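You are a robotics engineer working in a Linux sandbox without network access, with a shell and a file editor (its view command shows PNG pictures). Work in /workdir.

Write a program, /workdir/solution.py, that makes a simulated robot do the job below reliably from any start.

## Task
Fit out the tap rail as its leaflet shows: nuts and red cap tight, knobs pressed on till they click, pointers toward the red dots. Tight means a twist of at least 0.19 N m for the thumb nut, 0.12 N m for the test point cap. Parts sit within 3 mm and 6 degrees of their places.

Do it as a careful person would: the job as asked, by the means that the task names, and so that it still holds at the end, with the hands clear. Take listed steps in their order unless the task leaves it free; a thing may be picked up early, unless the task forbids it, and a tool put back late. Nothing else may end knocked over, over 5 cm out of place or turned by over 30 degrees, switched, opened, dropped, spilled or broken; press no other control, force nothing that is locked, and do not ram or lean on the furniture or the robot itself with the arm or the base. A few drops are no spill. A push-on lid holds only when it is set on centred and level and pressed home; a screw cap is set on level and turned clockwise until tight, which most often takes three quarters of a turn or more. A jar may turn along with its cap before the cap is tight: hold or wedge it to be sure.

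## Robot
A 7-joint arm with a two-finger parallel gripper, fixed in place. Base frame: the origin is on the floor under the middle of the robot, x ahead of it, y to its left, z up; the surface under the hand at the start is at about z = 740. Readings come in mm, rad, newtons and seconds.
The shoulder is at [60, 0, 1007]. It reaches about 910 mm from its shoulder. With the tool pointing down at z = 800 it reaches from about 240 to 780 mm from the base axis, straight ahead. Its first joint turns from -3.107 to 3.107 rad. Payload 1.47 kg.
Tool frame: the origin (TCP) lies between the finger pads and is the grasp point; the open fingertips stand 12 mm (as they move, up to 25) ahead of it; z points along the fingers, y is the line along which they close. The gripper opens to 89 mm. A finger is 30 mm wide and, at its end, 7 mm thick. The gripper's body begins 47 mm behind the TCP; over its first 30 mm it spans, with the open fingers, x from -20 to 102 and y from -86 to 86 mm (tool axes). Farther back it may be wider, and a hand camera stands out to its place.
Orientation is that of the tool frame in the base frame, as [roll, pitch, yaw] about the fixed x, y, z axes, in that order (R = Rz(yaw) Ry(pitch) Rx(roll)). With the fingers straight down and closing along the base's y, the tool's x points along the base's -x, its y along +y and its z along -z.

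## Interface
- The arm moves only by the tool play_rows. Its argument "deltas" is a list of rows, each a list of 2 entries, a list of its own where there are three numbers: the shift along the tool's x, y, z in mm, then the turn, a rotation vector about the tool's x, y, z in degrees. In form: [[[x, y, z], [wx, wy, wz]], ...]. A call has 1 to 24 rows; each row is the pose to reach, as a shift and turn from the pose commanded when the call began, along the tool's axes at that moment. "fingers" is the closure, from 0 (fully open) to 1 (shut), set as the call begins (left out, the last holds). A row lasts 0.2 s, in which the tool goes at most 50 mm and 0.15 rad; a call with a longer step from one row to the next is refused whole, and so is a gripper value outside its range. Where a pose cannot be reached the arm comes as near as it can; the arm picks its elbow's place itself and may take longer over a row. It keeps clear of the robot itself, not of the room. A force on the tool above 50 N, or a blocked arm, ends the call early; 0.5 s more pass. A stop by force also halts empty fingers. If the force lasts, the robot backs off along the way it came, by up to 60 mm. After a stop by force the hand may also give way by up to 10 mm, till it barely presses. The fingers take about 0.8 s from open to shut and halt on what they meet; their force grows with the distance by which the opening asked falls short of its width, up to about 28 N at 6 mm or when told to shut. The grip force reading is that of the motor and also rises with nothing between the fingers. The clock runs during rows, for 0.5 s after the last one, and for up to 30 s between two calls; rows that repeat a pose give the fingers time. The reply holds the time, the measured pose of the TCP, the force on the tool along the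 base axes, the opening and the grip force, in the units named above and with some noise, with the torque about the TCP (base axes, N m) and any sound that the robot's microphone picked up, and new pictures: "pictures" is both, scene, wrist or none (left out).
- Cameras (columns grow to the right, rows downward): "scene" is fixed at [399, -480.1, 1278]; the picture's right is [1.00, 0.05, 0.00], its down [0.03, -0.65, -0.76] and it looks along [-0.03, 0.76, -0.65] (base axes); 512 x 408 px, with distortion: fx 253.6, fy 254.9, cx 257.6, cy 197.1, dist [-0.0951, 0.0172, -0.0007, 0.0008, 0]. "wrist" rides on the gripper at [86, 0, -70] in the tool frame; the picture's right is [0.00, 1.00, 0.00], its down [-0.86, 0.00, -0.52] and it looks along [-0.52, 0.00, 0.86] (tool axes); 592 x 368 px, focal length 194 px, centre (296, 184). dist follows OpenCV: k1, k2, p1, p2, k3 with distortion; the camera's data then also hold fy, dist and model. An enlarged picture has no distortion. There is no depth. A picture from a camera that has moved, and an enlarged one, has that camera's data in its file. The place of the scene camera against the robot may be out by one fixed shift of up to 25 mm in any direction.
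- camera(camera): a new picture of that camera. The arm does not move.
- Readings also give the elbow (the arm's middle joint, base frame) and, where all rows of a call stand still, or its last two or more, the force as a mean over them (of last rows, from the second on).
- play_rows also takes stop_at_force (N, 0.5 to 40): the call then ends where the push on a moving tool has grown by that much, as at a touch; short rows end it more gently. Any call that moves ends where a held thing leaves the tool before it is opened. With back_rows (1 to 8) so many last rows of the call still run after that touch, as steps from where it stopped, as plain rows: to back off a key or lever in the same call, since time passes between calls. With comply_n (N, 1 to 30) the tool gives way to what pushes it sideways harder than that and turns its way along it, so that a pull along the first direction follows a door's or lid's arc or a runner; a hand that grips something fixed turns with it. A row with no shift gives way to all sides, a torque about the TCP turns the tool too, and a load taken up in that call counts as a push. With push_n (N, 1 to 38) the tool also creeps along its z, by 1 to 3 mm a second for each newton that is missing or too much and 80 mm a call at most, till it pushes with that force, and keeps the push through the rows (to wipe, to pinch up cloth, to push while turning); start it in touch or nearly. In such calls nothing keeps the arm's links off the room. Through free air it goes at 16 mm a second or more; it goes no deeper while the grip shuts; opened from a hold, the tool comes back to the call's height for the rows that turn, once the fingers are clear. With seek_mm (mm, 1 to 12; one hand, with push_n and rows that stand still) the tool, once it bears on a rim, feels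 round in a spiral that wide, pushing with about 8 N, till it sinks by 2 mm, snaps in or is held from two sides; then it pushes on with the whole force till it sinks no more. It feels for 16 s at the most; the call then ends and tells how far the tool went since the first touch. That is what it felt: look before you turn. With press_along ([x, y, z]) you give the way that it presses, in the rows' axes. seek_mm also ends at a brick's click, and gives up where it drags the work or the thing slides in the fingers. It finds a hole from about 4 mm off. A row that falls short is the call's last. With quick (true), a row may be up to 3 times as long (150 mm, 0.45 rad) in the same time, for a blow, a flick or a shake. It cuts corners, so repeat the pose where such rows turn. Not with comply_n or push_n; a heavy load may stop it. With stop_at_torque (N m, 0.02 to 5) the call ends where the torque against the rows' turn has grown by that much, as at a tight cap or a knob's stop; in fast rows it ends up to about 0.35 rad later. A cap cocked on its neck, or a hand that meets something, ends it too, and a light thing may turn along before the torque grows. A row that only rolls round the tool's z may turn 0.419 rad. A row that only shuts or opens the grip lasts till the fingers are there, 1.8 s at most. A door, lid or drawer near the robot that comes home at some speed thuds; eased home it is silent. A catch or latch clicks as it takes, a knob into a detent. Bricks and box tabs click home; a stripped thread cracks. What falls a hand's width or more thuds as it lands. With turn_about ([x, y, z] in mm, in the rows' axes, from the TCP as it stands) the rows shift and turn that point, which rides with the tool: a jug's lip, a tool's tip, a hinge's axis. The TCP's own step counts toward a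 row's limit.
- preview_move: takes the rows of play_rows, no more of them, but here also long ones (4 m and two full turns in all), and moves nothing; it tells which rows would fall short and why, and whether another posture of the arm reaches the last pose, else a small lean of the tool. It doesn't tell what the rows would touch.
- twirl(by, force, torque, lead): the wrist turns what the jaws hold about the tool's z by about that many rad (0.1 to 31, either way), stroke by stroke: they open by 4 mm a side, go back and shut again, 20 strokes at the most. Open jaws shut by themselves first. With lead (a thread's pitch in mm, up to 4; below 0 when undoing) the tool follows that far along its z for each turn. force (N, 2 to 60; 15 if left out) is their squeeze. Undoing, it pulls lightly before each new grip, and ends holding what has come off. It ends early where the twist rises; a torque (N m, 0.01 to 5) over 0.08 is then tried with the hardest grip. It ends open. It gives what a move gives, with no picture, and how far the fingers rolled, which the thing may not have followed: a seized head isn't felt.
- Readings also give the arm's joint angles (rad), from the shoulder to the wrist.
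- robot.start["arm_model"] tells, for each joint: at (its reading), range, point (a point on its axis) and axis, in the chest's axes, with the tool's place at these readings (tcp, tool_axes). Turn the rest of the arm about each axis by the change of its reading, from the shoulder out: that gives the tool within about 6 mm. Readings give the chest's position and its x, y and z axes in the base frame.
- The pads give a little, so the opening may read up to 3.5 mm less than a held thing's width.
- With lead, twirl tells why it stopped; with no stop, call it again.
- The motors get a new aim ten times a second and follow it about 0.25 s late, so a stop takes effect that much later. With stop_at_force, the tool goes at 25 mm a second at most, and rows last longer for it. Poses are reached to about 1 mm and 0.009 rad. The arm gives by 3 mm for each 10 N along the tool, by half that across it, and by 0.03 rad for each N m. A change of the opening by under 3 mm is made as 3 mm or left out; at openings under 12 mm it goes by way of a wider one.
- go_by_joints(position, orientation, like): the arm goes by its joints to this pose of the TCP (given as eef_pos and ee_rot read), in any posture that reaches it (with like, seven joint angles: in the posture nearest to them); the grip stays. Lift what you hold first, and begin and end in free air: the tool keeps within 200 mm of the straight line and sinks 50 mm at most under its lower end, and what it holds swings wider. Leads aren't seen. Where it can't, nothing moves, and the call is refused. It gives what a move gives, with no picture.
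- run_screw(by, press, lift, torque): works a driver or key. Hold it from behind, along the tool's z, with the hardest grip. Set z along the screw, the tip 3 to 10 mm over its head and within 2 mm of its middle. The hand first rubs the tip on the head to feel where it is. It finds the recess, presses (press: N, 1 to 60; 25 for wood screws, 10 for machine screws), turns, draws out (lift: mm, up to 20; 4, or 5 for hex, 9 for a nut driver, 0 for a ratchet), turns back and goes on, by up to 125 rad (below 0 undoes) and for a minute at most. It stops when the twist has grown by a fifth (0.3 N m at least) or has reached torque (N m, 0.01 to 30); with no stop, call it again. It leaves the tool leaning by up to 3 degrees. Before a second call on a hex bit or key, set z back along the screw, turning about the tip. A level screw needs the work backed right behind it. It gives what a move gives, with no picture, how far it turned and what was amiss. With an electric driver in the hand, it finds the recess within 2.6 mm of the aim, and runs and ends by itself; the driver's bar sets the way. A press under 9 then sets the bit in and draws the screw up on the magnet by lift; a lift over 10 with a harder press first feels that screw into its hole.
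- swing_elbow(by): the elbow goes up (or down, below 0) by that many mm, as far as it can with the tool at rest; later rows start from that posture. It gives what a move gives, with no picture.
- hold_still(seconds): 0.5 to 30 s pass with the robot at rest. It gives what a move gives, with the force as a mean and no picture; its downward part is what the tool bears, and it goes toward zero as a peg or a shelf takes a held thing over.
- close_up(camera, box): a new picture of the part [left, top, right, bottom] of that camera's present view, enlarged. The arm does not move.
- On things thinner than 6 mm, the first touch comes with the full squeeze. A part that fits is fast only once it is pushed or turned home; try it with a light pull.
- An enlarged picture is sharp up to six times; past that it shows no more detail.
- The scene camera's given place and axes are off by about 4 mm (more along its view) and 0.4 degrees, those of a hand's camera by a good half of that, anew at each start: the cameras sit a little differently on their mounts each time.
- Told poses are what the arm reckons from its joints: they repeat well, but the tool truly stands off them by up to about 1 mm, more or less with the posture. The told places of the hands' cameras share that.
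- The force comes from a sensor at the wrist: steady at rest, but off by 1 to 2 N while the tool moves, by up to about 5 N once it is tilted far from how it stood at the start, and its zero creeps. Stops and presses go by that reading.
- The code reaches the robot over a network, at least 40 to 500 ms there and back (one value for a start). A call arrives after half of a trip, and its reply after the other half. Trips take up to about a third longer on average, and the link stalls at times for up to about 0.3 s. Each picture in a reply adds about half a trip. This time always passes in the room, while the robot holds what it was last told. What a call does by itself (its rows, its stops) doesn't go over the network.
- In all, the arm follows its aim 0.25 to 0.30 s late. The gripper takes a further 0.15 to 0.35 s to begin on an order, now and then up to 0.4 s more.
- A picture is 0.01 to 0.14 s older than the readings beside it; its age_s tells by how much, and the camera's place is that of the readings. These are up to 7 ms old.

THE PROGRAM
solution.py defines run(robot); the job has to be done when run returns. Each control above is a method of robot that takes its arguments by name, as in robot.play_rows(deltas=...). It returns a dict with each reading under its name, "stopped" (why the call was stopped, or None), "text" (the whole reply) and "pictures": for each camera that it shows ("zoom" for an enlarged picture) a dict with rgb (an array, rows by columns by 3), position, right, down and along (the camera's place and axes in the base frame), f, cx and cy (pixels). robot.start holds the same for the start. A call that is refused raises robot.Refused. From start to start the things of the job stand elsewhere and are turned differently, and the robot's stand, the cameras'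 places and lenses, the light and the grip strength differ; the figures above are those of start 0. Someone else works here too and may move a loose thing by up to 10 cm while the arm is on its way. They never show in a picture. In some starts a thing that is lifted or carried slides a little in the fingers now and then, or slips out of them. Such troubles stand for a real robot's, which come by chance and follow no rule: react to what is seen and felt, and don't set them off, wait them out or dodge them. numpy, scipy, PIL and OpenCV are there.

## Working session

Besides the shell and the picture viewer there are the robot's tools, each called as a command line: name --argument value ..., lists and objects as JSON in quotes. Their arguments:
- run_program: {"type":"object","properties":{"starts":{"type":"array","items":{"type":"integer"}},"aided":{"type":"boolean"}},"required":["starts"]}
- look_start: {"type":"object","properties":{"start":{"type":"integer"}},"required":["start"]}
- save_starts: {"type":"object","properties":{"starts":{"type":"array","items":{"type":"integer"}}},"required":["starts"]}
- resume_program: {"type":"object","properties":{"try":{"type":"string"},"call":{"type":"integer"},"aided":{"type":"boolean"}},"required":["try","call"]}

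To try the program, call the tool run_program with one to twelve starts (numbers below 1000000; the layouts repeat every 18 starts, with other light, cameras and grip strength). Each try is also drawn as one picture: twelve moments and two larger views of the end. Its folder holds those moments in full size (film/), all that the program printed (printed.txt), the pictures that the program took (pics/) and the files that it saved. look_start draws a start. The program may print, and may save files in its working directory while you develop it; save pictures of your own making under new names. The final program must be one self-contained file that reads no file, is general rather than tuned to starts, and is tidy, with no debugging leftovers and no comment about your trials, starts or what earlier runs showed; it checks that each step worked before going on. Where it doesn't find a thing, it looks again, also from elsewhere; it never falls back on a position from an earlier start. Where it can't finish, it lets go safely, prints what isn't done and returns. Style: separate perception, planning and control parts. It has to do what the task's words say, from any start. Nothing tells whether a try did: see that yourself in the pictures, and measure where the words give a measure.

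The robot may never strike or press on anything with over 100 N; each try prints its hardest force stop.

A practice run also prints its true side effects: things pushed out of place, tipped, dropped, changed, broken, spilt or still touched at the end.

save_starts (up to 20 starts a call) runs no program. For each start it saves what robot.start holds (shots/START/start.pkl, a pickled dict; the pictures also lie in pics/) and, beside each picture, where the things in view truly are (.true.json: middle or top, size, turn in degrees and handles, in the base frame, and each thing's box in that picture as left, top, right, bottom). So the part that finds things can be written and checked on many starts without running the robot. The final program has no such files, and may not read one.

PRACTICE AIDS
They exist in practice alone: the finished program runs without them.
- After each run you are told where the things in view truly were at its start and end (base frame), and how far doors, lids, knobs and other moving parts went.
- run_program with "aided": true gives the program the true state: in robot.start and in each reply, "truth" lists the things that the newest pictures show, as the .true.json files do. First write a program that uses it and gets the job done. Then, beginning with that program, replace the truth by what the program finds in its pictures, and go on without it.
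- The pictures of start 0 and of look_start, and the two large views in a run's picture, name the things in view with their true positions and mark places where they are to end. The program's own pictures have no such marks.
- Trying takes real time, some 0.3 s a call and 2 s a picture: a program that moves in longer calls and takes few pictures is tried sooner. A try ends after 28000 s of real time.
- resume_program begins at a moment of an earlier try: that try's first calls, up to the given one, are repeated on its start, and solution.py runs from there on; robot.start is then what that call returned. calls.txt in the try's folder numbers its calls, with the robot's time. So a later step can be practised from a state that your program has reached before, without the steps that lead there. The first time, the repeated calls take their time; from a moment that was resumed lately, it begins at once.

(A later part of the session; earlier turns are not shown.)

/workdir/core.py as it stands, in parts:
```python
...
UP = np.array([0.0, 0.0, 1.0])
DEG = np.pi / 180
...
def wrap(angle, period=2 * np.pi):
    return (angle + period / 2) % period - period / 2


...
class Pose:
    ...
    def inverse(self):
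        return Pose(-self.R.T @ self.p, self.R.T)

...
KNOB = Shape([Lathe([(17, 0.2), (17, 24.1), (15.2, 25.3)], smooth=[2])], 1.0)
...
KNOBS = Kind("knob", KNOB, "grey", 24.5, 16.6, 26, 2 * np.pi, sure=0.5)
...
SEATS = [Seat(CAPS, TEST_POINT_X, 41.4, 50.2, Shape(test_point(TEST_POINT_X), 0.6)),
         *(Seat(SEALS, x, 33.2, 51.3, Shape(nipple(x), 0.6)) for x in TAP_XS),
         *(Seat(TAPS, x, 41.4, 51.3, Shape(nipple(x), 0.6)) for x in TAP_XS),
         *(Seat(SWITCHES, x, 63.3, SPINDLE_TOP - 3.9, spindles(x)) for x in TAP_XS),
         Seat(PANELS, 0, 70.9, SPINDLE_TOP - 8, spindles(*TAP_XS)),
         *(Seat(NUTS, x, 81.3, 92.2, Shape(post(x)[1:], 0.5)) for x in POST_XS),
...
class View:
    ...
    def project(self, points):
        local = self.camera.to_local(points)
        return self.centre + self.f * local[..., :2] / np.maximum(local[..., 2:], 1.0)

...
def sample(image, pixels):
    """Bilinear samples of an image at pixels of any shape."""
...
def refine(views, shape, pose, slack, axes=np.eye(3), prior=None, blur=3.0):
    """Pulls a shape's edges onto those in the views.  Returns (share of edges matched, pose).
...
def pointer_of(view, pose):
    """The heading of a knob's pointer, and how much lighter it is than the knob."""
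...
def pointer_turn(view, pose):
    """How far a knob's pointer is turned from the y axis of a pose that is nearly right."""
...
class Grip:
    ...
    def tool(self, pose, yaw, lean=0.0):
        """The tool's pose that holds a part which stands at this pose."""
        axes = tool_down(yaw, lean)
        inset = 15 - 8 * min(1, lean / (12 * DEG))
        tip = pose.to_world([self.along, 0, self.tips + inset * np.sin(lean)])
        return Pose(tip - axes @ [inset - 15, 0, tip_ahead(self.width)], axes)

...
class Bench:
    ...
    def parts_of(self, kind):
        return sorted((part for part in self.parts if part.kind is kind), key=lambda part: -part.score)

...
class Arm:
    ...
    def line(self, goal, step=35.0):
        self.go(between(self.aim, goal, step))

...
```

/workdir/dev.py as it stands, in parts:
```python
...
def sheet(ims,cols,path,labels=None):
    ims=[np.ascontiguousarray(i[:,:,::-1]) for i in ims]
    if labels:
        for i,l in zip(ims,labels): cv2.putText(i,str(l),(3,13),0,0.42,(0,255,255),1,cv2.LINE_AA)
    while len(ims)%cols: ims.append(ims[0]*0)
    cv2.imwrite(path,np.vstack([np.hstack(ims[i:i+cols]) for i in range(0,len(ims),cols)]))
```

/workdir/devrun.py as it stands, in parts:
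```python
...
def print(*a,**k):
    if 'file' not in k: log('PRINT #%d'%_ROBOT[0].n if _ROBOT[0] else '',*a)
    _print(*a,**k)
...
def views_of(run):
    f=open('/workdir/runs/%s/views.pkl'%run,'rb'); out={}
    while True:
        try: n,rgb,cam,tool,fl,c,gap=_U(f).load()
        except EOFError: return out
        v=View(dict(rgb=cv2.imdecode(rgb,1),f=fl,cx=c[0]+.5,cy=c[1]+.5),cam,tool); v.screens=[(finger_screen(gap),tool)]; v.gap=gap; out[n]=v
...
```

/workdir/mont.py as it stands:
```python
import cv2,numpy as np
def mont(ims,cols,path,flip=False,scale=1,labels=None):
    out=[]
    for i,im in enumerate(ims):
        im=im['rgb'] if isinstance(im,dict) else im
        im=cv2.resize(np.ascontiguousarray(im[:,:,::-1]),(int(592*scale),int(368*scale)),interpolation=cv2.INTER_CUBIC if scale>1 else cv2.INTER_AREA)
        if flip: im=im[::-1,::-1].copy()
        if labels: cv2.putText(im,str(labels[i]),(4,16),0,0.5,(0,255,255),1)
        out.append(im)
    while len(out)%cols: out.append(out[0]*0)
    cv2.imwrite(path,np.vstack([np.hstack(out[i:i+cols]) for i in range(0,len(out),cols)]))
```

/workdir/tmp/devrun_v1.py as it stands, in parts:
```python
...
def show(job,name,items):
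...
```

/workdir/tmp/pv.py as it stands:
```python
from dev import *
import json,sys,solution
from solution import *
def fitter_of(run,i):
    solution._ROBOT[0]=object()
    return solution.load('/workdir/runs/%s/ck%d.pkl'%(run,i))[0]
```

```bash
cd /workdir; for s in 19 21 23 29; do echo "=== $s"; awk '/SEAT 16/{f=1} f' runs/029_start$s/log.txt | cut -c1-200 | head -48; done
```

```text
=== 19
SEAT 16 knob at x = -70 on the rail call 616 t 1486.9 real 1509 j [ 0.05  0.3  -0.06  1.93  0.03  0.91 -0.03]
   next_move knob direct grip 0 lean 0 clear 29.16 7.51
   look_at knob [ 565.6  -235.81] -> 0.78 [-0.19  0.49 -0.37] 0.63
   grasp gap 33.9 28.0 [-0.35  0.   34.01] foot z -1.72
   sight_held 0.66 [-0.09  0.13 -0.02] -0.24 | free 0.67 [-0.2   0.13 -0.04] [ 0.01 -0.75  0.24]
   sight_pin [-0.39 -0.29 -1.58]
   insert [-0.03 -0.28  1.75]
    HEARD #649 snap
   press 46 over floor 4.24 left [-0.29 -0.27  0.61]
   sight_seated 0.75 [-0.18  0.54  0.05] 0.1
SEAT 17 knob at x = 0 on the rail call 654 t 1559.7 real 1585 j [ 0.05  0.33  0.22  1.8  -0.08  1.03 -1.27]
   next_move knob direct grip 0 lean 0 clear 26.86 28.09
   look_at knob [ 633.4  -191.91] -> 0.73 [-0.28 -0.12 -0.44] 0.32
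   grasp gap 33.1 27.8 [-0.23  0.   32.56] foot z -0.26
   sight_held 0.59 [-0.34  0.14  0.17] 5.05 | free 0.64 [-0.6   0.07  0.55] [ 0.31  0.47 -5.05]
   sight_pin [-0.38  0.18 -0.48]
   insert [ 0.46 -0.08  1.02]
    HEARD #685 snap
   press 46 over floor 2.74 left [-0.14 -0.12  0.99]
   sight_seated 0.64 [ 0.29  0.17 -1.02] -5.38
PRINT #689 knob at x = 0 on the rail: it is not in its place
   sight_seated 0.67 [ 0.26  0.23 -1.26] -5.5
    HEARD #701 pop
   grasp gap 33.1 28.3 [ 1.12  0.   31.43] foot z 93.23
   sight_held 0.55 [-0.07  0.13  0.27] 4.56 | free 0.64 [-0.33  0.09  0.77] [-0.    1.5  -4.56]
   sight_pin [-0.1  -0.18 -0.56]
   insert [ 0.37 -0.02  1.62]
    HEARD #722 snap
   press 46 over floor 3.22 left [-0.02 -0.25  0.14]
   sight_seated 0.67 [-0.03  0.15 -1.25] -5.75
PRINT #727 knob at x = 0 on the rail: it is not in its place
   sight_seated 0.71 [ 0.07  0.13 -0.81] -5.85
    HEARD #739 pop
   grasp gap 33.1 28.0 [ 0.99  0.   31.77] foot z 93.26
   sight_held 0.56 [-0.19  0.12  0.22] 5.0 | free 0.63 [-0.36  0.06  0.61] [ 0.23  1.49 -4.99]
   sight_pin [-0.13 -0.06 -0.48]
   insert [ 0.4  -0.01  1.46]
    HEARD #760 snap
   press 46 over floor 2.95 left [-0.43  0.1   1.11]
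   sight_seated 0.66 [ 0.08  0.15 -1.14] -5.57
PRINT #764 knob at x = 0 on the rail: it is not in its place
PRINT #764 Stopped: the knob at x = 0 on the rail could not be fitted.
PRINT #765 Not done: knob at x = 0 on the rail; knob at x = 70 on the rail
=== 21
SEAT 16 knob at x = -70 on the rail call 576 t 1218.2 real 1248 j [ 0.73  0.4  -0.72  1.91  0.32  0.94 -0.13]
   next_move knob direct grip 0 lean 0 clear 60.0 15.01
   look_at knob [ 480.85 -147.44] -> 0.79 [ 0.16 -0.09  0.03] 0.95
   grasp gap 34.0 27.8 [-1.05  0.   33.25] foot z -0.96
   sight_held 0.72 [-0.14 -0.08  0.01] -1.42 | free 0.74 [ 0.07 -0.05 -0.03] [-0.13  0.62  1.42]
   sight_pin [ 0.25  0.02 -0.96]
   press 24 over floor 17.17 left [-0.7   0.14  0.89]
    STOP #604 play_rows stopped in row 6: it sank and bears again, or is held from two sides; the commanded pose is now the measured one
    SEEK ['stopped in row 6: it sank and bears again, or is held from two sides; the commanded pose is now the measured one']
   insert [-0.34  1.39  1.28]
    HEARD #617 snap
   press 46 over floor 3.54 left [-0.34  0.05  0.93]
   sight_seated 0.66 [-0.13 -0.04  0.51] 1.66
SEAT 17 knob at x = 0 on the rail call 621 t 1288.2 real 1357 j [ 0.19  0.37  0.16  1.73 -0.07  1.05  1.4 ]
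   next_move knob direct grip 0 lean 0 clear 19.73 15.06
   look_at knob [ 672.83 -170.16] -> 0.78 [-0.03 -0.11 -0.11] 0.59
   grasp gap 33.1 27.6 [-0.05  0.   33.13] foot z -0.83
   sight_held 0.64 [-0.11 -0.1   0.06] 3.54 | free 0.65 [-0.19 -0.09  0.19] [-0.1   0.36 -3.54]
   sight_pin [-0.01 -0.31 -0.62]
   insert [ 0.15 -0.17  1.22]
    HEARD #652 snap
   press 46 over floor 2.7 left [-0.09 -0.02  0.82]
   sight_seated 0.74 [-0.03  0.12 -0.46] -3.0
SEAT 18 knob at x = 70 on the rail call 657 t 1344.9 real 1420 j [-0.03  0.32  0.27  1.82 -0.1   1.03  0.16]
   next_move knob direct grip 0 lean 0 clear 60.0 5.32
   look_at knob [ 747.84 -177.4 ] -> 0.79 [ 0.2   0.3  -0.17] 0.1
   grasp gap 33.1 27.4 [ 0.09  0.   33.05] foot z -0.76
   sight_held 0.63 [-0.14 -0.12  0.02] 3.23 | free 0.65 [-0.02 -0.09  0.04] [-0.18  0.98 -3.23]
   sight_pin [-0.36 -0.14 -0.54]
   insert [ 0.17 -0.02  0.95]
    HEARD #688 snap
   press 46 over floor 3.22 left [0.07 0.03 0.85]
   sight_seated 0.72 [ 0.11  0.2  -0.76] -4.68
PRINT #692 knob at x = 70 on the rail: it is not in its place
   sight_seated 0.76 [ 0.11  0.14 -0.44] -4.75
    HEARD #704 pop
   grasp gap 33.1 27.5 [ 0.66  0.   31.33] foot z 94.08
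   sight_held 0.57 [ 0.05 -0.09  0.26] 4.11 | free 0.66 [-0.06 -0.05  0.71] [-0.39  2.22 -4.1 ]
   sight_pin [-0.2  -0.09 -0.44]
   press 24 over floor -0.16 left [ 0.4   0.09 -0.08]
   insert [-0.45 -1.07  3.04]
    HEARD #729 snap
   press 46 over floor 2.92 left [0.04 0.27 1.11]
   sight_seated 0.78 [ 0.06  0.19 -0.74] -11.22
PRINT #733 knob at x = 70 on the rail: it is not in its place
   sight_seated 0.72 [-0.04  0.1  -0.42] -11.2
    HEARD #745 pop
   grasp gap 33.1 27.9 [ 0.62  0.   31.92] foot z 93.61
=== 23
SEAT 16 knob at x = -70 on the rail call 581 t 1230.2 real 1286 j [-1.58  0.35  0.09  1.87 -0.04  0.93  0.09]
   next_move knob direct grip 0 lean 0 clear 29.51 58.54
   look_at knob [ -50.27 -459.99] -> 0.77 [-0.18  0.11 -0.14] -0.23
   grasp gap 34.1 27.2 [-0.22  0.   33.29] foot z -0.99
   sight_held 0.68 [-0.19 -0.15  0.08] -1.31 | free 0.7 [-0.26 -0.1   0.26] [-0.27  0.32  1.31]
   sight_pin [-0.63 -0.49  0.28]
   press 24 over floor -1.22 left [ 0.38 -0.01 -0.1 ]
   insert [ 0.52 -0.37  1.08]
    HEARD #616 snap
   press 46 over floor 2.75 left [ 0.21 -0.1   0.92]
   sight_seated 0.58 [-0.17 -0.04 -0.59] -7.66
PRINT #620 knob at x = -70 on the rail: it is not in its place
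   sight_seated 0.76 [-0.32 -0.32 -1.59] -7.5
    HEARD #632 pop
   grasp gap 33.3 27.5 [ 0.81  0.   31.07] foot z 94.01
   sight_held 0.58 [-0.01 -0.11  0.22] -1.0 | free 0.65 [-0.3   0.05  0.67] [-0.98  0.92  1.  ]
   sight_pin [-0.06  0.45 -0.72]
   insert [ 0.   -0.41  1.56]
    HEARD #652 snap
   press 46 over floor 3.35 left [0.   0.35 0.95]
   sight_seated 0.76 [ 0.06  0.54 -0.57] -0.27
SEAT 17 knob at x = 0 on the rail call 656 t 1342.5 real 1431 j [-1.55  0.41  0.34  1.7  -0.14  1.06 -0.83]
   next_move knob direct grip 0 lean 0 clear 51.8 60.0
   look_at knob [ 108.   -414.08] -> 0.78 [-0.1   0.22 -0.12] -0.75
   grasp gap 33.3 27.8 [-0.78  0.   33.1 ] foot z -0.81
   sight_held 0.62 [-0.22 -0.22  0.11] 4.75 | free 0.63 [-0.38 -0.19  0.39] [-0.21  0.51 -4.75]
   sight_pin [ 0.21  0.08 -0.32]
   insert [-0.16 -0.2   0.94]
    HEARD #686 snap
   press 46 over floor 3.16 left [-0.06 -0.06  0.39]
   sight_seated 0.66 [ 0.04  0.09 -0.9 ] -4.52
PRINT #690 knob at x = 0 on the rail: it is not in its place
   sight_seated 0.71 [-0.3   0.12 -1.21] -4.62
    HEARD #702 pop
   grasp gap 33.3 27.8 [ 0.93  0.   31.38] foot z 93.48
   sight_held 0.57 [-0.25 -0.1   0.23] 4.37 | free 0.64 [-0.52 -0.04  0.71] [-0.62  1.21 -4.37]
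   sight_pin [ 0.33 -0.12 -0.3 ]
   press 24 over floor -0.68 left [-0.04 -0.2   0.5 ]
   insert [-0.37 -0.43  1.32]
    HEARD #727 snap
   press 46 over floor 3.44 left [0.1  0.49 0.78]
   sight_seated 0.66 [ 0.04  0.09 -0.78] -4.67
PRINT #732 knob at x = 0 on the rail: it is not in its place
   sight_seated 0.7 [ 0.12  0.06 -0.59] -4.8
    HEARD #744 pop
   grasp gap 33.3 27.3 [ 0.51  0.   32.15] foot z 93.35
   sight_held 0.57 [-0.15 -0.15  0.22] 4.14 | free 0.63 [-0.38 -0.07  0.66] [-0.55  1.19 -4.14]
   sight_pin [ 0.35  0.11 -0.46]
=== 29
SEAT 16 knob at x = -70 on the rail call 649 t 1560.5 real 1604 j [ 0.32  0.34 -0.16  1.87  0.07  0.93  0.13]
   next_move knob direct grip 0 lean 0 clear 10.09 29.8
   look_at knob [648.92 -85.2 ] -> 0.78 [-0.23 -0.14 -0.03] 0.39
   grasp gap 34.0 27.7 [-0.38  0.   33.63] foot z -1.33
   sight_held 0.62 [-0.08  0.09  0.04] -0.3 | free 0.63 [-0.17  0.15  0.14] [-0.32  0.08  0.3 ]
   sight_pin [ 0.13 -0.27 -0.52]
   press 24 over floor -1.19 left [0.3  0.01 0.31]
   insert [0.72 0.04 1.01]
    HEARD #687 snap
   press 46 over floor 2.97 left [0.44 0.03 1.18]
   sight_seated 0.77 [-0.05  0.2  -0.85] -0.12
SEAT 17 knob at x = 0 on the rail call 692 t 1640.6 real 1688 j [ 0.35  0.43  0.09  1.64 -0.04  1.08 -0.61]
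   next_move knob direct grip 0 lean 0 clear 17.9 48.81
   look_at knob [681.22  34.22] -> 0.64 [0.35 0.03 0.5 ] 0.52
   grasp gap 33.5 27.7 [ 0.44  0.   31.81] foot z 0.48
   sight_held 0.54 [-0.25  0.21  0.25] 4.95 | free 0.61 [-1.08  0.17  0.96] [ 0.06 -1.45 -4.95]
   sight_pin [ 0.18 -0.08 -0.93]
   insert [0.29 0.06 1.72]
    HEARD #725 snap
   press 46 over floor 3.38 left [0.   0.03 1.62]
   sight_seated 0.65 [-0.01  0.13 -0.61] -5.59
PRINT #729 knob at x = 0 on the rail: it is not in its place
   sight_seated 0.72 [ 0.07  0.18 -0.33] -5.48
    HEARD #741 pop
   grasp gap 33.5 27.1 [ 0.83  0.   31.85] foot z 93.28
   sight_held 0.59 [0.04 0.13 0.18] 6.78 | free 0.62 [-0.28  0.06  0.57] [ 0.28  0.24 -6.78]
   sight_pin [-0.02 -0.22 -1.  ]
   insert [ 0.3  -0.19  1.62]
    HEARD #764 snap
   press 46 over floor 3.15 left [0.61 0.07 0.6 ]
   sight_seated 0.72 [-0.    0.26 -0.4 ] -4.93
PRINT #768 knob at x = 0 on the rail: it is not in its place
   sight_seated 0.71 [ 0.09  0.21 -0.2 ] -4.77
    HEARD #781 pop
   grasp gap 33.5 27.8 [ 0.47  0.   31.72] foot z 93.47
   sight_held 0.61 [-0.13  0.13  0.11] 6.86 | free 0.63 [-0.38  0.11  0.39] [ 0.19  0.01 -6.87]
   sight_pin [ 0.11  0.01 -0.95]
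   press 24 over floor -0.04 left [-0.04  0.17 -0.16]
   insert [-0.24 -1.03  2.16]
    HEARD #808 snap
   press 46 over floor 3.3 left [0.36 0.1  1.07]
   sight_seated 0.73 [ 0.13  0.17 -0.5 ] -5.94
PRINT #812 knob at x = 0 on the rail: it is not in its place
PRINT #812 Stopped: the knob at x = 0 on the rail could not be fitted.
PRINT #813 Not done: knob at x = 0 on the rail; knob at x = 70 on the rail
```

```bash
cd /workdir; ls runs/029_start19 runs/029_start19/film; cat dev.py
```

```text
runs/029_start19:
calls.txt
ck0.pkl
ck1.pkl
ck10.pkl
ck11.pkl
ck12.pkl
ck13.pkl
ck14.pkl
ck15.pkl
ck16.pkl
ck17.pkl
ck2.pkl
ck3.pkl
ck4.pkl
ck5.pkl
ck6.pkl
ck7.pkl
ck8.pkl
ck9.pkl
film
film.png
log.txt
pics
printed.txt
solution.py
views.pkl

runs/029_start19/film:
00_0s.png
01_37s.png
02_76s.png
03_139s.png
04_278s.png
05_387s.png
06_591s.png
07_815s.png
08_1082s.png
09_1328s.png
10_1555s.png
11_1760s.png
import pickle,cv2,numpy as np
np.set_printoptions(precision=2,suppress=True,linewidth=170)
from mont import mont
def overlay(view,shape,pose,screen=None,crop=True,col=(0,255,0),size=(592,368),outl=None):
    import core
    pts,px,n=core.outline_in(view,shape,pose)
    if crop and len(px):
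        lo,hi=px.min(0)-12,px.max(0)+12
    else: lo,hi=np.zeros(2),view.size.astype(float)
    s=min(size[0]/(hi[0]-lo[0]),size[1]/(hi[1]-lo[1])); c=(lo+hi)/2
    M=np.array([[s,0,size[0]/2-s*c[0]],[0,s,size[1]/2-s*c[1]]])
    im=cv2.warpAffine(view.rgb,M,size,flags=cv2.INTER_CUBIC)
    im=(255*(im/255.)**0.75).astype(np.uint8)
    for q in px@M[:,:2].T+M[:,2]:
        cv2.circle(im,(int(q[0]*8),int(q[1]*8)),8,col,-1,cv2.LINE_AA,3)
    return im
def sheet(ims,cols,path,labels=None):
    ims=[np.ascontiguousarray(i[:,:,::-1]) for i in ims]
    if labels:
        for i,l in zip(ims,labels): cv2.putText(i,str(l),(3,13),0,0.42,(0,255,255),1,cv2.LINE_AA)
    while len(ims)%cols: ims.append(ims[0]*0)
    cv2.imwrite(path,np.vstack([np.hstack(ims[i:i+cols]) for i in range(0,len(ims),cols)]))
```

```bash
cd /workdir; cat > tmp/t.py <<'E'
from tmp.pv import *
ims=[];lab=[]
for run,lo,hi in (('029_start19',616,690),('029_start29',692,730)):
    V=views_of(run)
    for n in V:
        if lo<n<=hi:
            ims.append(cv2.resize(V[n].rgb,(394,245),interpolation=cv2.INTER_AREA)); lab.append('%s %d'%(run[-2:],n))
print(len(ims))
sheet(ims,5,'tmp/a.png',lab)
E
./py tmp/t.py
```

```text
15
```

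View /workdir/tmp/a.png

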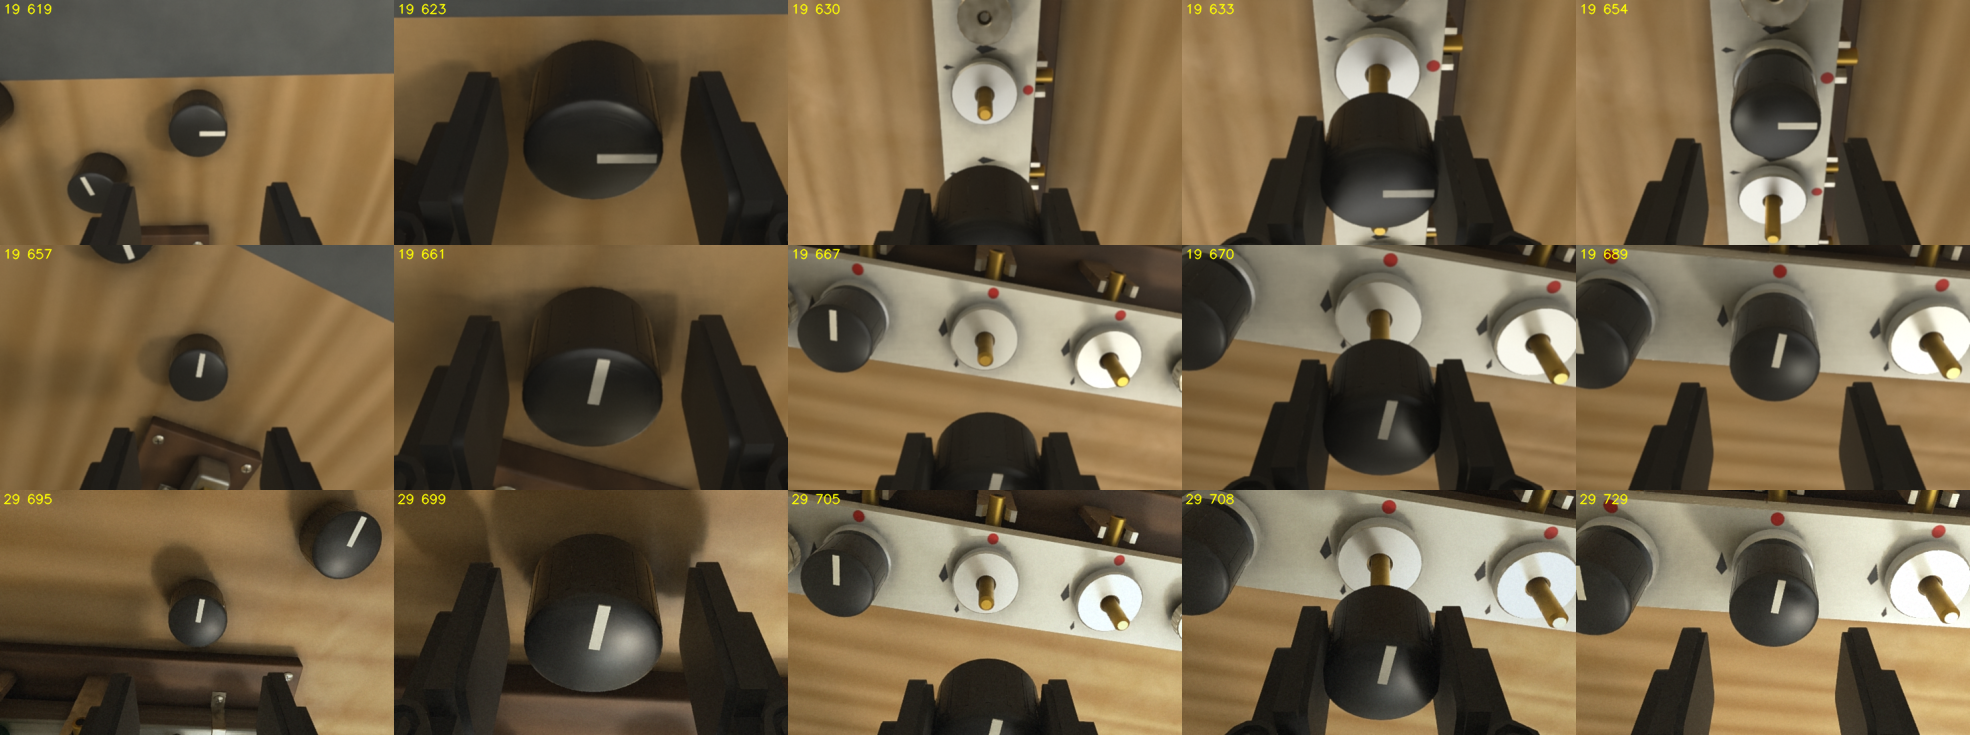

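```bash
cd /workdir; cat > tmp/t.py <<'E'
from tmp.pv import *
ims=[];lab=[]
def rect(v,p,axes,h=26):
    a=np.arange(-20,20,0.125)
    x,y=np.meshgrid(a,-a)
    pts=p+x[...,None]*axes[:,0]+y[...,None]*axes[:,1]+h*UP
    im=sample(v.rgb,v.project(pts))
    im=(255*(im/255.)**0.6).astype(np.uint8)
    cv2.line(im,(160,0),(160,30),(255,0,0)); cv2.line(im,(160,200),(160,320),(255,0,0))
    return im
for run,ns in (('029_start19',(657,661,670,689)),('029_start29',(695,699,708,729))):
    V=views_of(run); F=fitter_of(run,17); lv=F.bench.level
    for k,n in enumerate(ns):
        v=V[n]
        if k==0:
            part=min(F.bench.parts_of(KNOBS),key=lambda p:np.linalg.norm(p.pose.p[:2]-v.tool.p[:2]))
            s,pose=refine([V[ns[0]],V[ns[1]]],KNOB,part.pose,np.array([2,2,2,0,0,0]),blur=8)
            inh=V[ns[1]].tool.inverse()@pose
        if k<2: P=pose
        elif k==2: P=refine([v],KNOB,v.tool@inh,np.array([1.5,1.5,.15,0,0,0]),blur=8)[1]
        else: P=refine([v],KNOB,F.bench.rail@SEATS[17].pose,np.array([1,1,1,0,0,0]),blur=8)[1]
        print(n,pointer_turn(v,P)/DEG,wrap(pointer_of(v,P)[0]-P.yaw)/DEG)
        ims.append(rect(v,P.p,P.R)); lab.append('%s %d'%(run[-2:],n))
sheet(ims,4,'tmp/a.png',lab)
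E
./py tmp/t.py
```

```text
Traceback (most recent call last):
  File "/workdir/tmp/t.py", line 22, in <module>
    print(n,pointer_turn(v,P)/DEG,wrap(pointer_of(v,P)[0]-P.yaw)/DEG)
    ~~~~~^^^^^^^^^^^^^^^^^^^^^^^^^^^^^^^^^^^^^^^^^^^^^^^^^^^^^^^^^^^^
  File "/workdir/solution.py", line 1883, in print
    if 'file' not in k: log('PRINT #%d'%_ROBOT[0].n if _ROBOT[0] else '',*a)
                                        ^^^^^^^^^^^
AttributeError: 'object' object has no attribute 'n'
```

View /workdir/tmp/a.png

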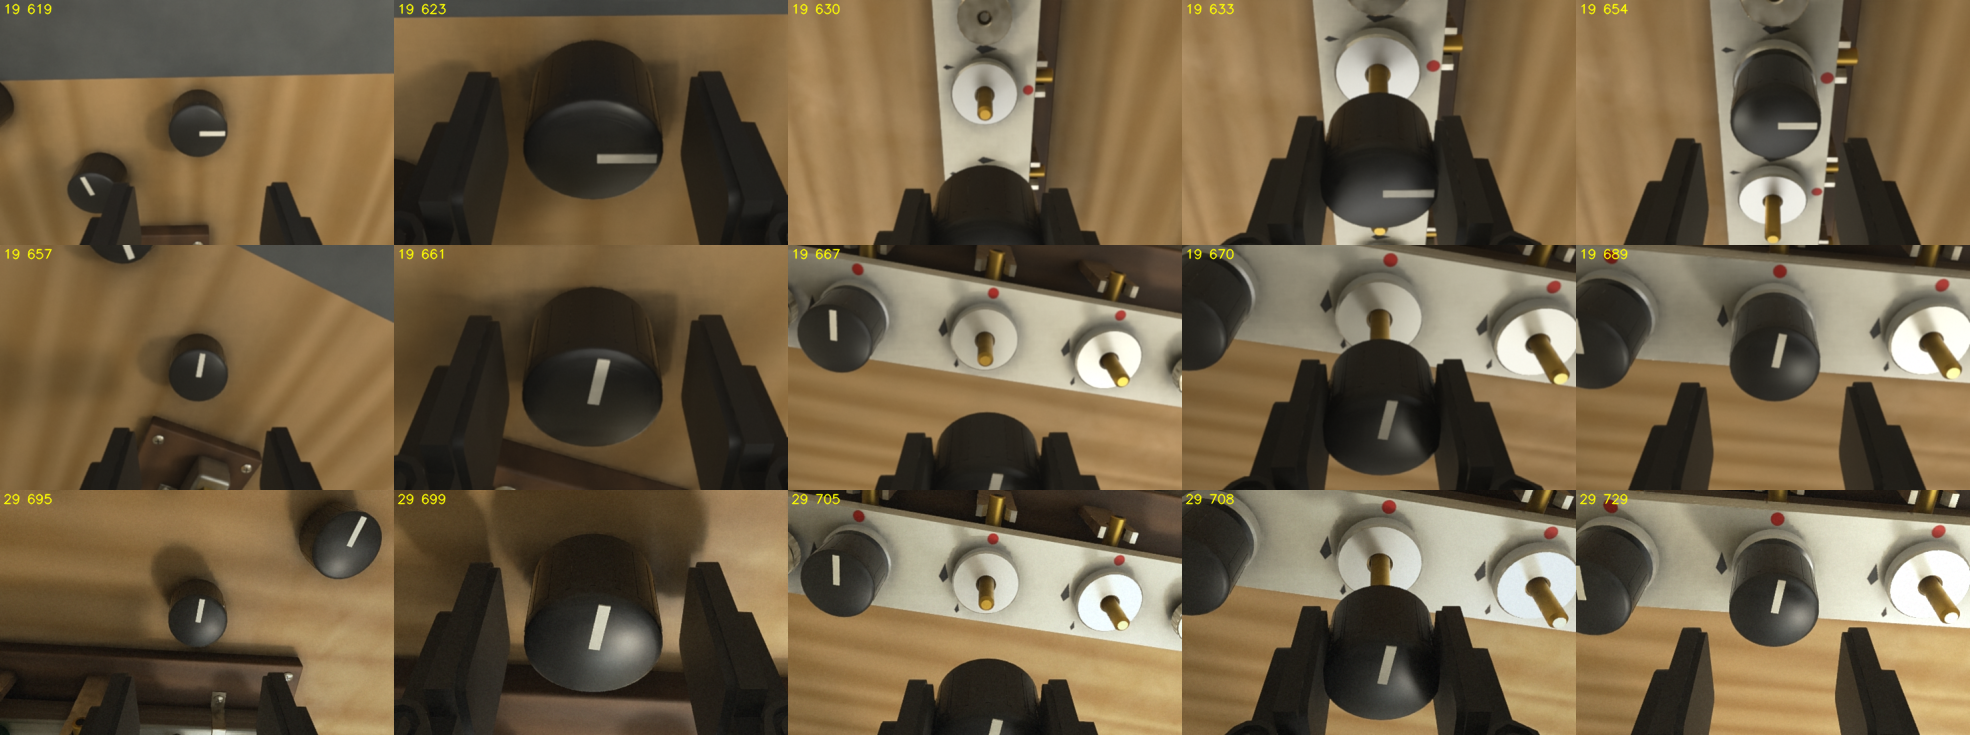

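```bash
cd /workdir; echo 'import builtins; print=builtins.print' >> tmp/pv.py; ./py tmp/t.py
```

```text
657 0.5211421673233538 0.8686341980643254
661 0.6722044817889776 0.18658688701626966
670 8.546869295170408 -0.2498010309867312
689 -5.397458946698292 -5.922374888288528
695 0.8968789981226303 1.8697154455482097
699 9.326031067367017 0.18400088572466272
708 9.225704657365725 0.9082498486905264
729 -5.591062395787752 -6.190360734483681
```

View /workdir/tmp/a.png

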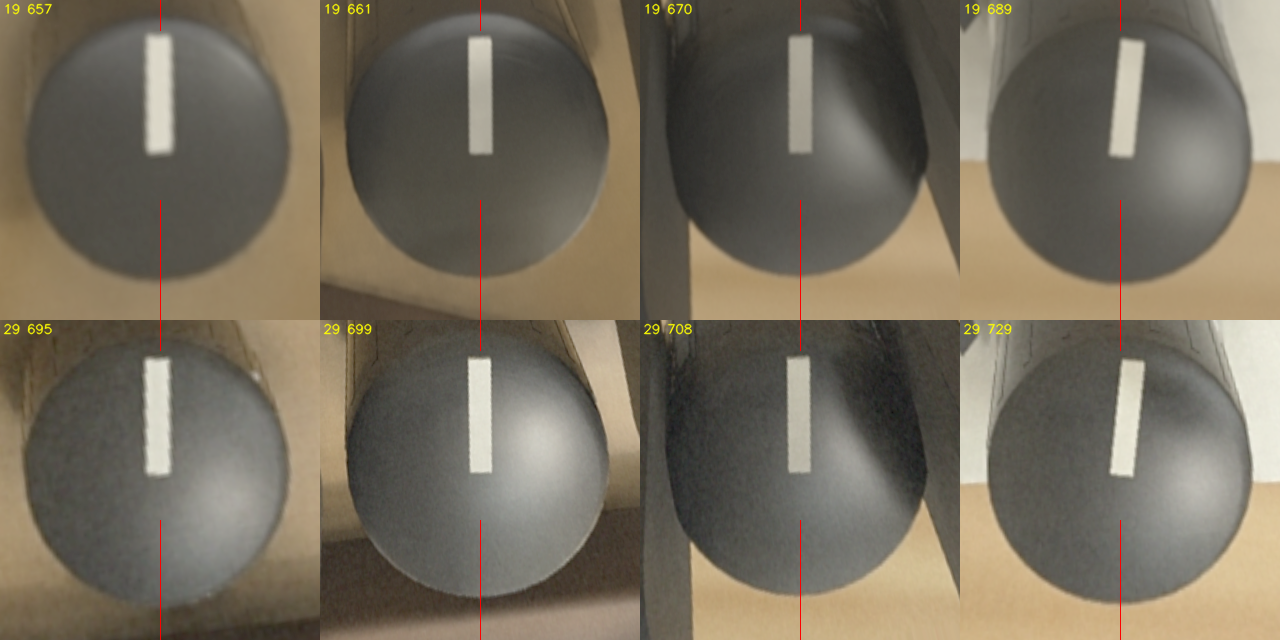

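```bash
cd /workdir; for s in 18 19 20 21 22 23 24 25 26 27 28 29; do echo "=== $s"; grep -E "PRINT|STOP|thud|GONE|REFUSED" runs/029_start$s/log.txt | grep -v "knob at.*not in its place" | grep -v "push on\|force" | cut -c1-150 | head -20; done
```

```text
=== 18
PRINT #135 seal at x = 0 on the rail: the seal is not between the fingers
   look_at seal [526.88  81.01] -> GONE
    STOP #196 play_rows stopped in row 7: the held thing left the tool; the commanded pose is now the measured one
PRINT #196 seal at x = 70 on the rail: stopped in row 7: the held thing left the tool; the commanded pose is now the measured one
PRINT #529 bezel at x = 0 on the rail: the bezel is not between the fingers
PRINT #536 bezel at x = 0 on the rail: the bezel is not between the fingers
PRINT #544 bezel at x = 0 on the rail: the bezel is not between the fingers
PRINT #544 Stopped: the bezel at x = 0 on the rail could not be fitted.
PRINT #545 Not done: bezel at x = 0 on the rail; bezel at x = 70 on the rail; knob at x = -70 on the rail; knob at x = 0 on the rail; knob at x = 70 o
=== 19
PRINT #147 seal at x = 0 on the rail: the seal is not between the fingers
   look_at seal [466.04 111.29] -> GONE
    STOP #169 play_rows stopped in row 6: the held thing left the tool; the commanded pose is now the measured one
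PRINT #169 seal at x = 0 on the rail: stopped in row 6: the held thing left the tool; the commanded pose is now the measured one
    STOP #233 play_rows stopped in row 1: the held thing left the tool; the commanded pose is now the measured one
PRINT #233 seal at x = 70 on the rail: the arm did not arrive: stopped in row 1: the held thing left the tool; the commanded pose is now the measured 
PRINT #764 Stopped: the knob at x = 0 on the rail could not be fitted.
PRINT #765 Not done: knob at x = 0 on the rail; knob at x = 70 on the rail
=== 20
PRINT #700 The tap rail is fitted out.
=== 21
PRINT #180 seal at x = 70 on the rail: the seal is not between the fingers
   look_at seal [540.4  147.44] -> GONE
    STOP #327 play_rows stopped in row 5: the held thing left the tool; the commanded pose is now the measured one
PRINT #327 spark switch at x = -70 on the rail: the arm did not arrive: stopped in row 5: the held thing left the tool; the commanded pose is now the 
    STOP #604 play_rows stopped in row 6: it sank and bears again, or is held from two sides; the commanded pose is now the measured one
PRINT #769 Stopped: the knob at x = 70 on the rail could not be fitted.
PRINT #770 Not done: knob at x = 70 on the rail
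=== 22
    STOP #148 play_rows stopped in row 4: the held thing left the tool; the commanded pose is now the measured one
PRINT #148 seal at x = 0 on the rail: stopped in row 4: the held thing left the tool; the commanded pose is now the measured one
   look_at seal [ 370.06 -477.95] -> GONE
   look_at seal [ 370.06 -477.95] -> GONE
    STOP #301 play_rows stopped in row 2: the held thing left the tool; the commanded pose is now the measured one
    STOP #495 play_rows stopped in row 5: the held thing left the tool; the commanded pose is now the measured one
PRINT #495 control panel at x = 0 on the rail: the arm did not arrive: stopped in row 5: the held thing left the tool; the commanded pose is now the m
PRINT #498 control panel at x = 0 on the rail: the place for setting a part down is taken
PRINT #815 The tap rail is fitted out.
=== 23
PRINT #106 seal at x = -70 on the rail: the seal is not between the fingers
   look_at seal [  59.1  -481.61] -> GONE
PRINT #773 Stopped: the knob at x = 0 on the rail could not be fitted.
PRINT #775 Not done: knob at x = 0 on the rail; knob at x = 70 on the rail
=== 24
    STOP #126 play_rows stopped in row 5: the held thing left the tool; the commanded pose is now the measured one
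    STOP #139 play_rows stopped in row 9: the held thing left the tool; the commanded pose is now the measured one
PRINT #142 seal at x = -70 on the rail: it is not in its place
    STOP #438 play_rows stopped in row 6: the held thing left the tool; the commanded pose is now the measured one
PRINT #438 thumb nut at x = -112 on the rail: the arm did not arrive: stopped in row 6: the held thing left the tool; the commanded pose is now the me
PRINT #536 thumb nut at x = 122 on the rail: it did not come tight: None
PRINT #552 thumb nut at x = 122 on the rail: it did not come tight: None
PRINT #568 thumb nut at x = 122 on the rail: it did not come tight: None
PRINT #568 Stopped: the thumb nut at x = 122 on the rail could not be fitted.
PRINT #569 Not done: thumb nut at x = 122 on the rail; bezel at x = -70 on the rail; bezel at x = 0 on the rail; bezel at x = 70 on the rail; knob at 
=== 25
PRINT #565 knob at x = -70 on the rail: the knob is not between the fingers
PRINT #611 knob at x = 0 on the rail: the knob is not between the fingers
PRINT #618 knob at x = 0 on the rail: the knob is not between the fingers
PRINT #625 knob at x = 0 on the rail: the knob is not between the fingers
PRINT #625 Stopped: the knob at x = 0 on the rail could not be fitted.
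PRINT #626 Not done: knob at x = 0 on the rail; knob at x = 70 on the rail
=== 26
PRINT #437 thumb nut at x = -112 on the rail: it is not in its place
PRINT #498 aborted
=== 27
PRINT #6 Stopped: the rail was not found.
PRINT #6 Not done: red cap at x = 178 on the rail; seal at x = -70 on the rail; seal at x = 0 on the rail; seal at x = 70 on the rail; tap at x = -70 
=== 28
    STOP #295 play_rows stopped in row 5: the held thing left the tool; the commanded pose is now the measured one
PRINT #295 tap at x = 70 on the rail: the arm did not arrive: stopped in row 5: the held thing left the tool; the commanded pose is now the measured o
    STOP #428 play_rows stopped in row 4: the held thing left the tool; the commanded pose is now the measured one
PRINT #428 control panel at x = 0 on the rail: stopped in row 4: the held thing left the tool; the commanded pose is now the measured one
    STOP #429 play_rows stopped in row 1: the held thing left the tool; the commanded pose is now the measured one
PRINT #429 control panel at x = 0 on the rail: the arm did not arrive: stopped in row 1: the held thing left the tool; the commanded pose is now the m
    STOP #430 play_rows stopped in row 3: the held thing left the tool; the commanded pose is now the measured one
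PRINT #430 control panel at x = 0 on the rail: the arm did not arrive: stopped in row 3: the held thing left the tool; the commanded pose is now the m
PRINT #430 Stopped: the control panel at x = 0 on the rail could not be fitted.
PRINT #431 Not done: control panel at x = 0 on the rail; thumb nut at x = -112 on the rail; thumb nut at x = 122 on the rail; bezel at x = -70 on the 
=== 29
PRINT #72 red cap at x = 178 on the rail: the red cap is not between the fingers
   look_at red cap [498.46 180.14] -> GONE
   look_at seal [498.02 180.16] -> GONE
PRINT #812 Stopped: the knob at x = 0 on the rail could not be fitted.
PRINT #813 Not done: knob at x = 0 on the rail; knob at x = 70 on the rail
```

```bash
cd /workdir; cat > tmp/show.py <<'E'
from tmp.pv import *
# usage: show.py cols run:lo-hi ...
ims=[];lab=[]
cols=int(sys.argv[1]); w=min(592,1970//cols)
for a in sys.argv[2:]:
    run,r=a.split(':'); V=views_of(run)
    for q in r.split(','):
        lo,hi=map(int,q.split('-')) if '-' in q else (int(q),int(q))
        for n in V:
            if lo<=n<=hi:
                im=cv2.resize(V[n].rgb,(w,w*368//592),interpolation=cv2.INTER_AREA)
                ims.append((255*(im/255.)**0.8).astype(np.uint8)); lab.append('%s %d'%(run.split('start')[1],n))
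sheet(ims,cols,'tmp/a.png',lab)
E
./py tmp/show.py 5 029_start18:128-135,522-529 029_start19:140-147 029_start21:173-180 029_start23:99-106 029_start25:558-565,604-611 029_start29:65-72
```

```text
(no output)
```

View /workdir/tmp/a.png

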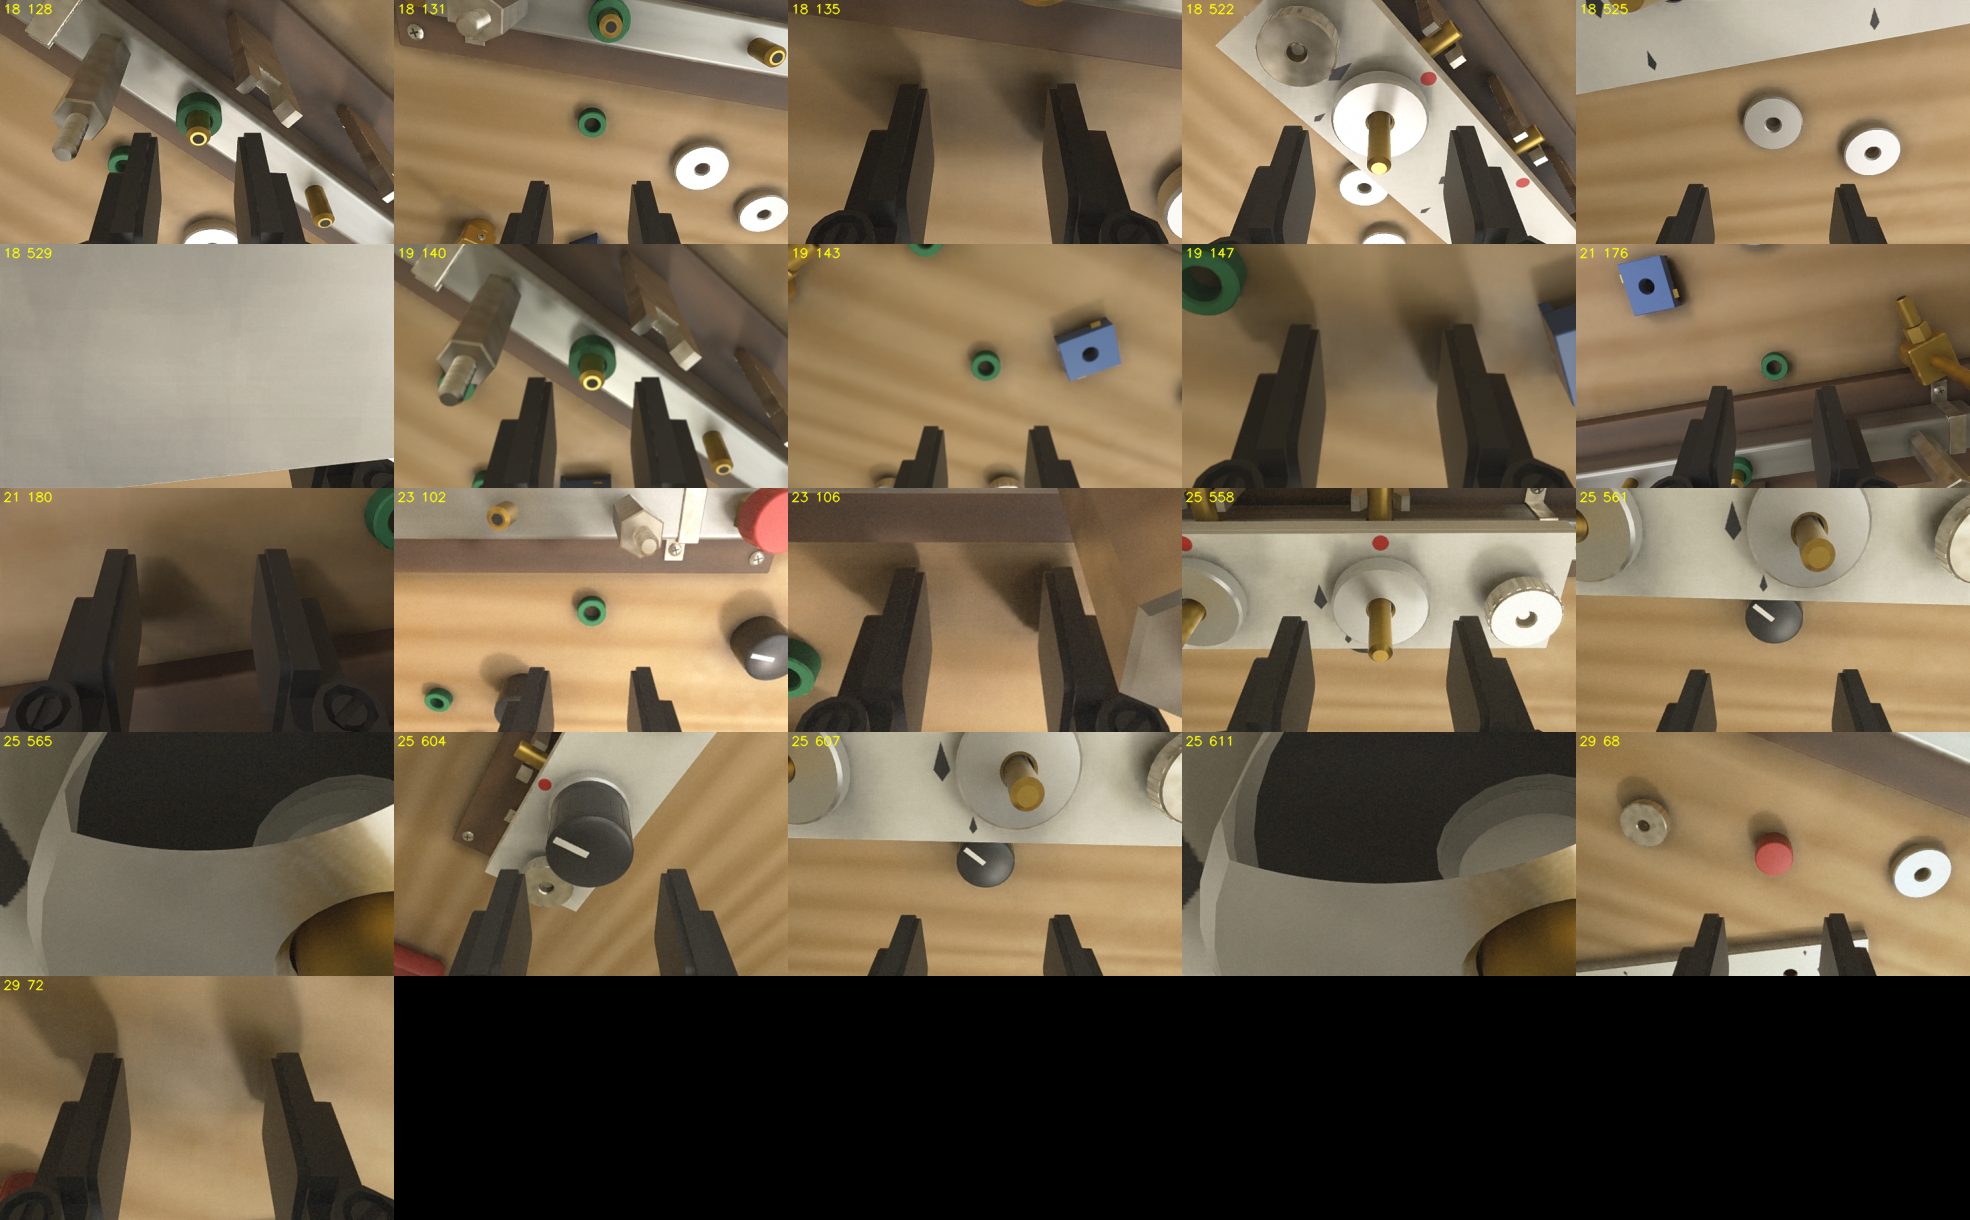

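```bash
cd /workdir; awk '/SEAT 11/{f=1} f' runs/029_start24/log.txt | cut -c1-170 | head -60; echo; awk '/SEAT 11/{f=1} f' runs/029_start26/log.txt | cut -c1-170 | head -30; ./py tmp/show.py 4 029_start24:495-568 029_start26:405-450
```

```text
SEAT 11 thumb nut at x = -112 on the rail call 428 t 715.0 real 806 j [-0.19  0.51  0.25  1.68 -0.14  0.98 -1.46]
   next_move thumb nut direct grip 0 lean 0 clear 47.26 49.9
   look_at thumb nut [550.78 247.43] -> 0.77 [-0.08  0.15 -0.41] -0.0
    STOP #438 play_rows stopped in row 6: the held thing left the tool; the commanded pose is now the measured one
PRINT #438 thumb nut at x = -112 on the rail: the arm did not arrive: stopped in row 6: the held thing left the tool; the commanded pose is now the measured one
   next_move thumb nut direct grip 0 lean 0 clear 10.38 60.0
   look_at thumb nut [ 565.43 -115.09] -> 0.65 [-0.21  0.25 -0.3 ] -0.0
   grasp gap 25.9 28.0 [-0.09  0.   28.84] foot z -0.14
   sight_held 0.73 [-0.09  0.22 -0.01] 0.0 | free 0.76 [-0.94  0.26  0.58] [-0.05 -1.24 -0.  ]
   sight_pin [ 0.06 -0.21 -1.15]
   insert [-0.37 -0.06  6.73]
   twirl 17.45  853.4
   twirl 15.71  851.2
   twirl 1.76 the twist at the wrist rose to 851.0
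   twist 0.27
   sight_seated 0.53 [-0.13 -0.31  1.4 ] 0.0
SEAT 12 thumb nut at x = 122 on the rail call 480 t 939.9 real 1003 j [ 0.47  0.53 -0.33  1.62  0.2   1.02  2.17]
   survey 0 knob 0.70 794,-264; knob 0.63 792,-170; knob 0.59 629,-219; bezel 0.83 471,219; bezel 0.83 423,-6; bezel 0.80 363,109; thumb n 0.51 583,267;
   next_move thumb nut direct grip 0 lean 0 clear 47.39 26.89
   look_at thumb nut [582.74 267.14] -> 0.5 [ 0.43 -0.14 -0.64] -0.0
   grasp gap 25.6 28.2 [-2.54  0.   33.96] foot z -5.27
   sight_held 0.62 [0.   0.2  0.03] 0.0 | free 0.65 [-0.99  0.19  0.76] [ 0.09 -1.26 -0.  ]
   sight_pin [-0.41 -0.71  0.1 ]
   insert [-0.67  0.53 -5.48]
   twirl 17.45  850.6
   twirl 15.71  851.1
   twirl 15.71  851.4
   twirl 15.71  852.7
   twirl 15.71  853.8
PRINT #536 thumb nut at x = 122 on the rail: it did not come tight: None
   sight_seated 0.51 [-0.73  0.18 -4.93] -0.0
   twirl 18.85  848.0
   twirl 15.71  847.9
   twirl 15.71  848.7
   twirl 15.71  848.6
   twirl 15.71  848.1
PRINT #552 thumb nut at x = 122 on the rail: it did not come tight: None
   sight_seated 0.51 [-0.6   0.16 -5.32] -0.0
   twirl 18.85  847.9
   twirl 15.71  848.2
   twirl 15.71  849.2
   twirl 15.71  848.4
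   twirl 15.71  848.2
PRINT #568 thumb nut at x = 122 on the rail: it did not come tight: None
PRINT #568 Stopped: the thumb nut at x = 122 on the rail could not be fitted.
PRINT #569 Not done: thumb nut at x = 122 on the rail; bezel at x = -70 on the rail; bezel at x = 0 on the rail; bezel at x = 70 on the rail; knob at x = -70 on the rail;

SEAT 11 thumb nut at x = -112 on the rail call 398 t 777.4 real 836 j [-0.02  0.34  0.14  1.92 -0.06  0.89 -1.42]
   next_move thumb nut direct grip 0 lean 0 clear 11.92 60.0
   look_at thumb nut [478.55  64.72] -> 0.75 [-0.06  0.4  -0.19] -0.0
   grasp gap 25.6 28.3 [ 0.07  0.   30.28] foot z -1.59
   sight_held 0.8 [-0.05  0.09  0.07] -0.0 | free 0.82 [-0.75 -0.    0.65] [ 0.37 -0.79 -0.  ]
   sight_pin [-0.04 -1.02 -1.41]
   insert [-1.15 -0.23  6.69]
   twirl 17.63  855.6
   twirl 15.71  852.4
   twirl 1.43 the twist at the wrist rose to 852.2
   twist 0.31
   sight_seated 0.59 [-0.22 -0.11  2.54] 0.0
PRINT #437 thumb nut at x = -112 on the rail: it is not in its place
   sight_seated 0.67 [-0.64 -0.11  0.67] -0.0
   twirl 3.35 the twist at the wrist rose to 851.1
   twist 0.25
   sight_seated 0.59 [-0.76  0.07  1.57] -0.0
SEAT 12 thumb nut at x = 122 on the rail call 454 t 1036.8 real 1074 j [ 0.46  0.39 -0.16  1.8   0.07  0.95  0.36]
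   survey 0 knob 0.89 649,-234; knob 0.84 560,-211; knob 0.79 758,-230; bezel 0.80 509,-151; bezel 0.78 514,-76; bezel 0.76 510,201;
   survey 1 knob 0.85 559,-210; knob 0.83 757,-230; knob 0.82 649,-233; bezel 0.83 514,-76; bezel 0.83 509,201; bezel 0.82 508,-151;
PRINT #498 aborted
```

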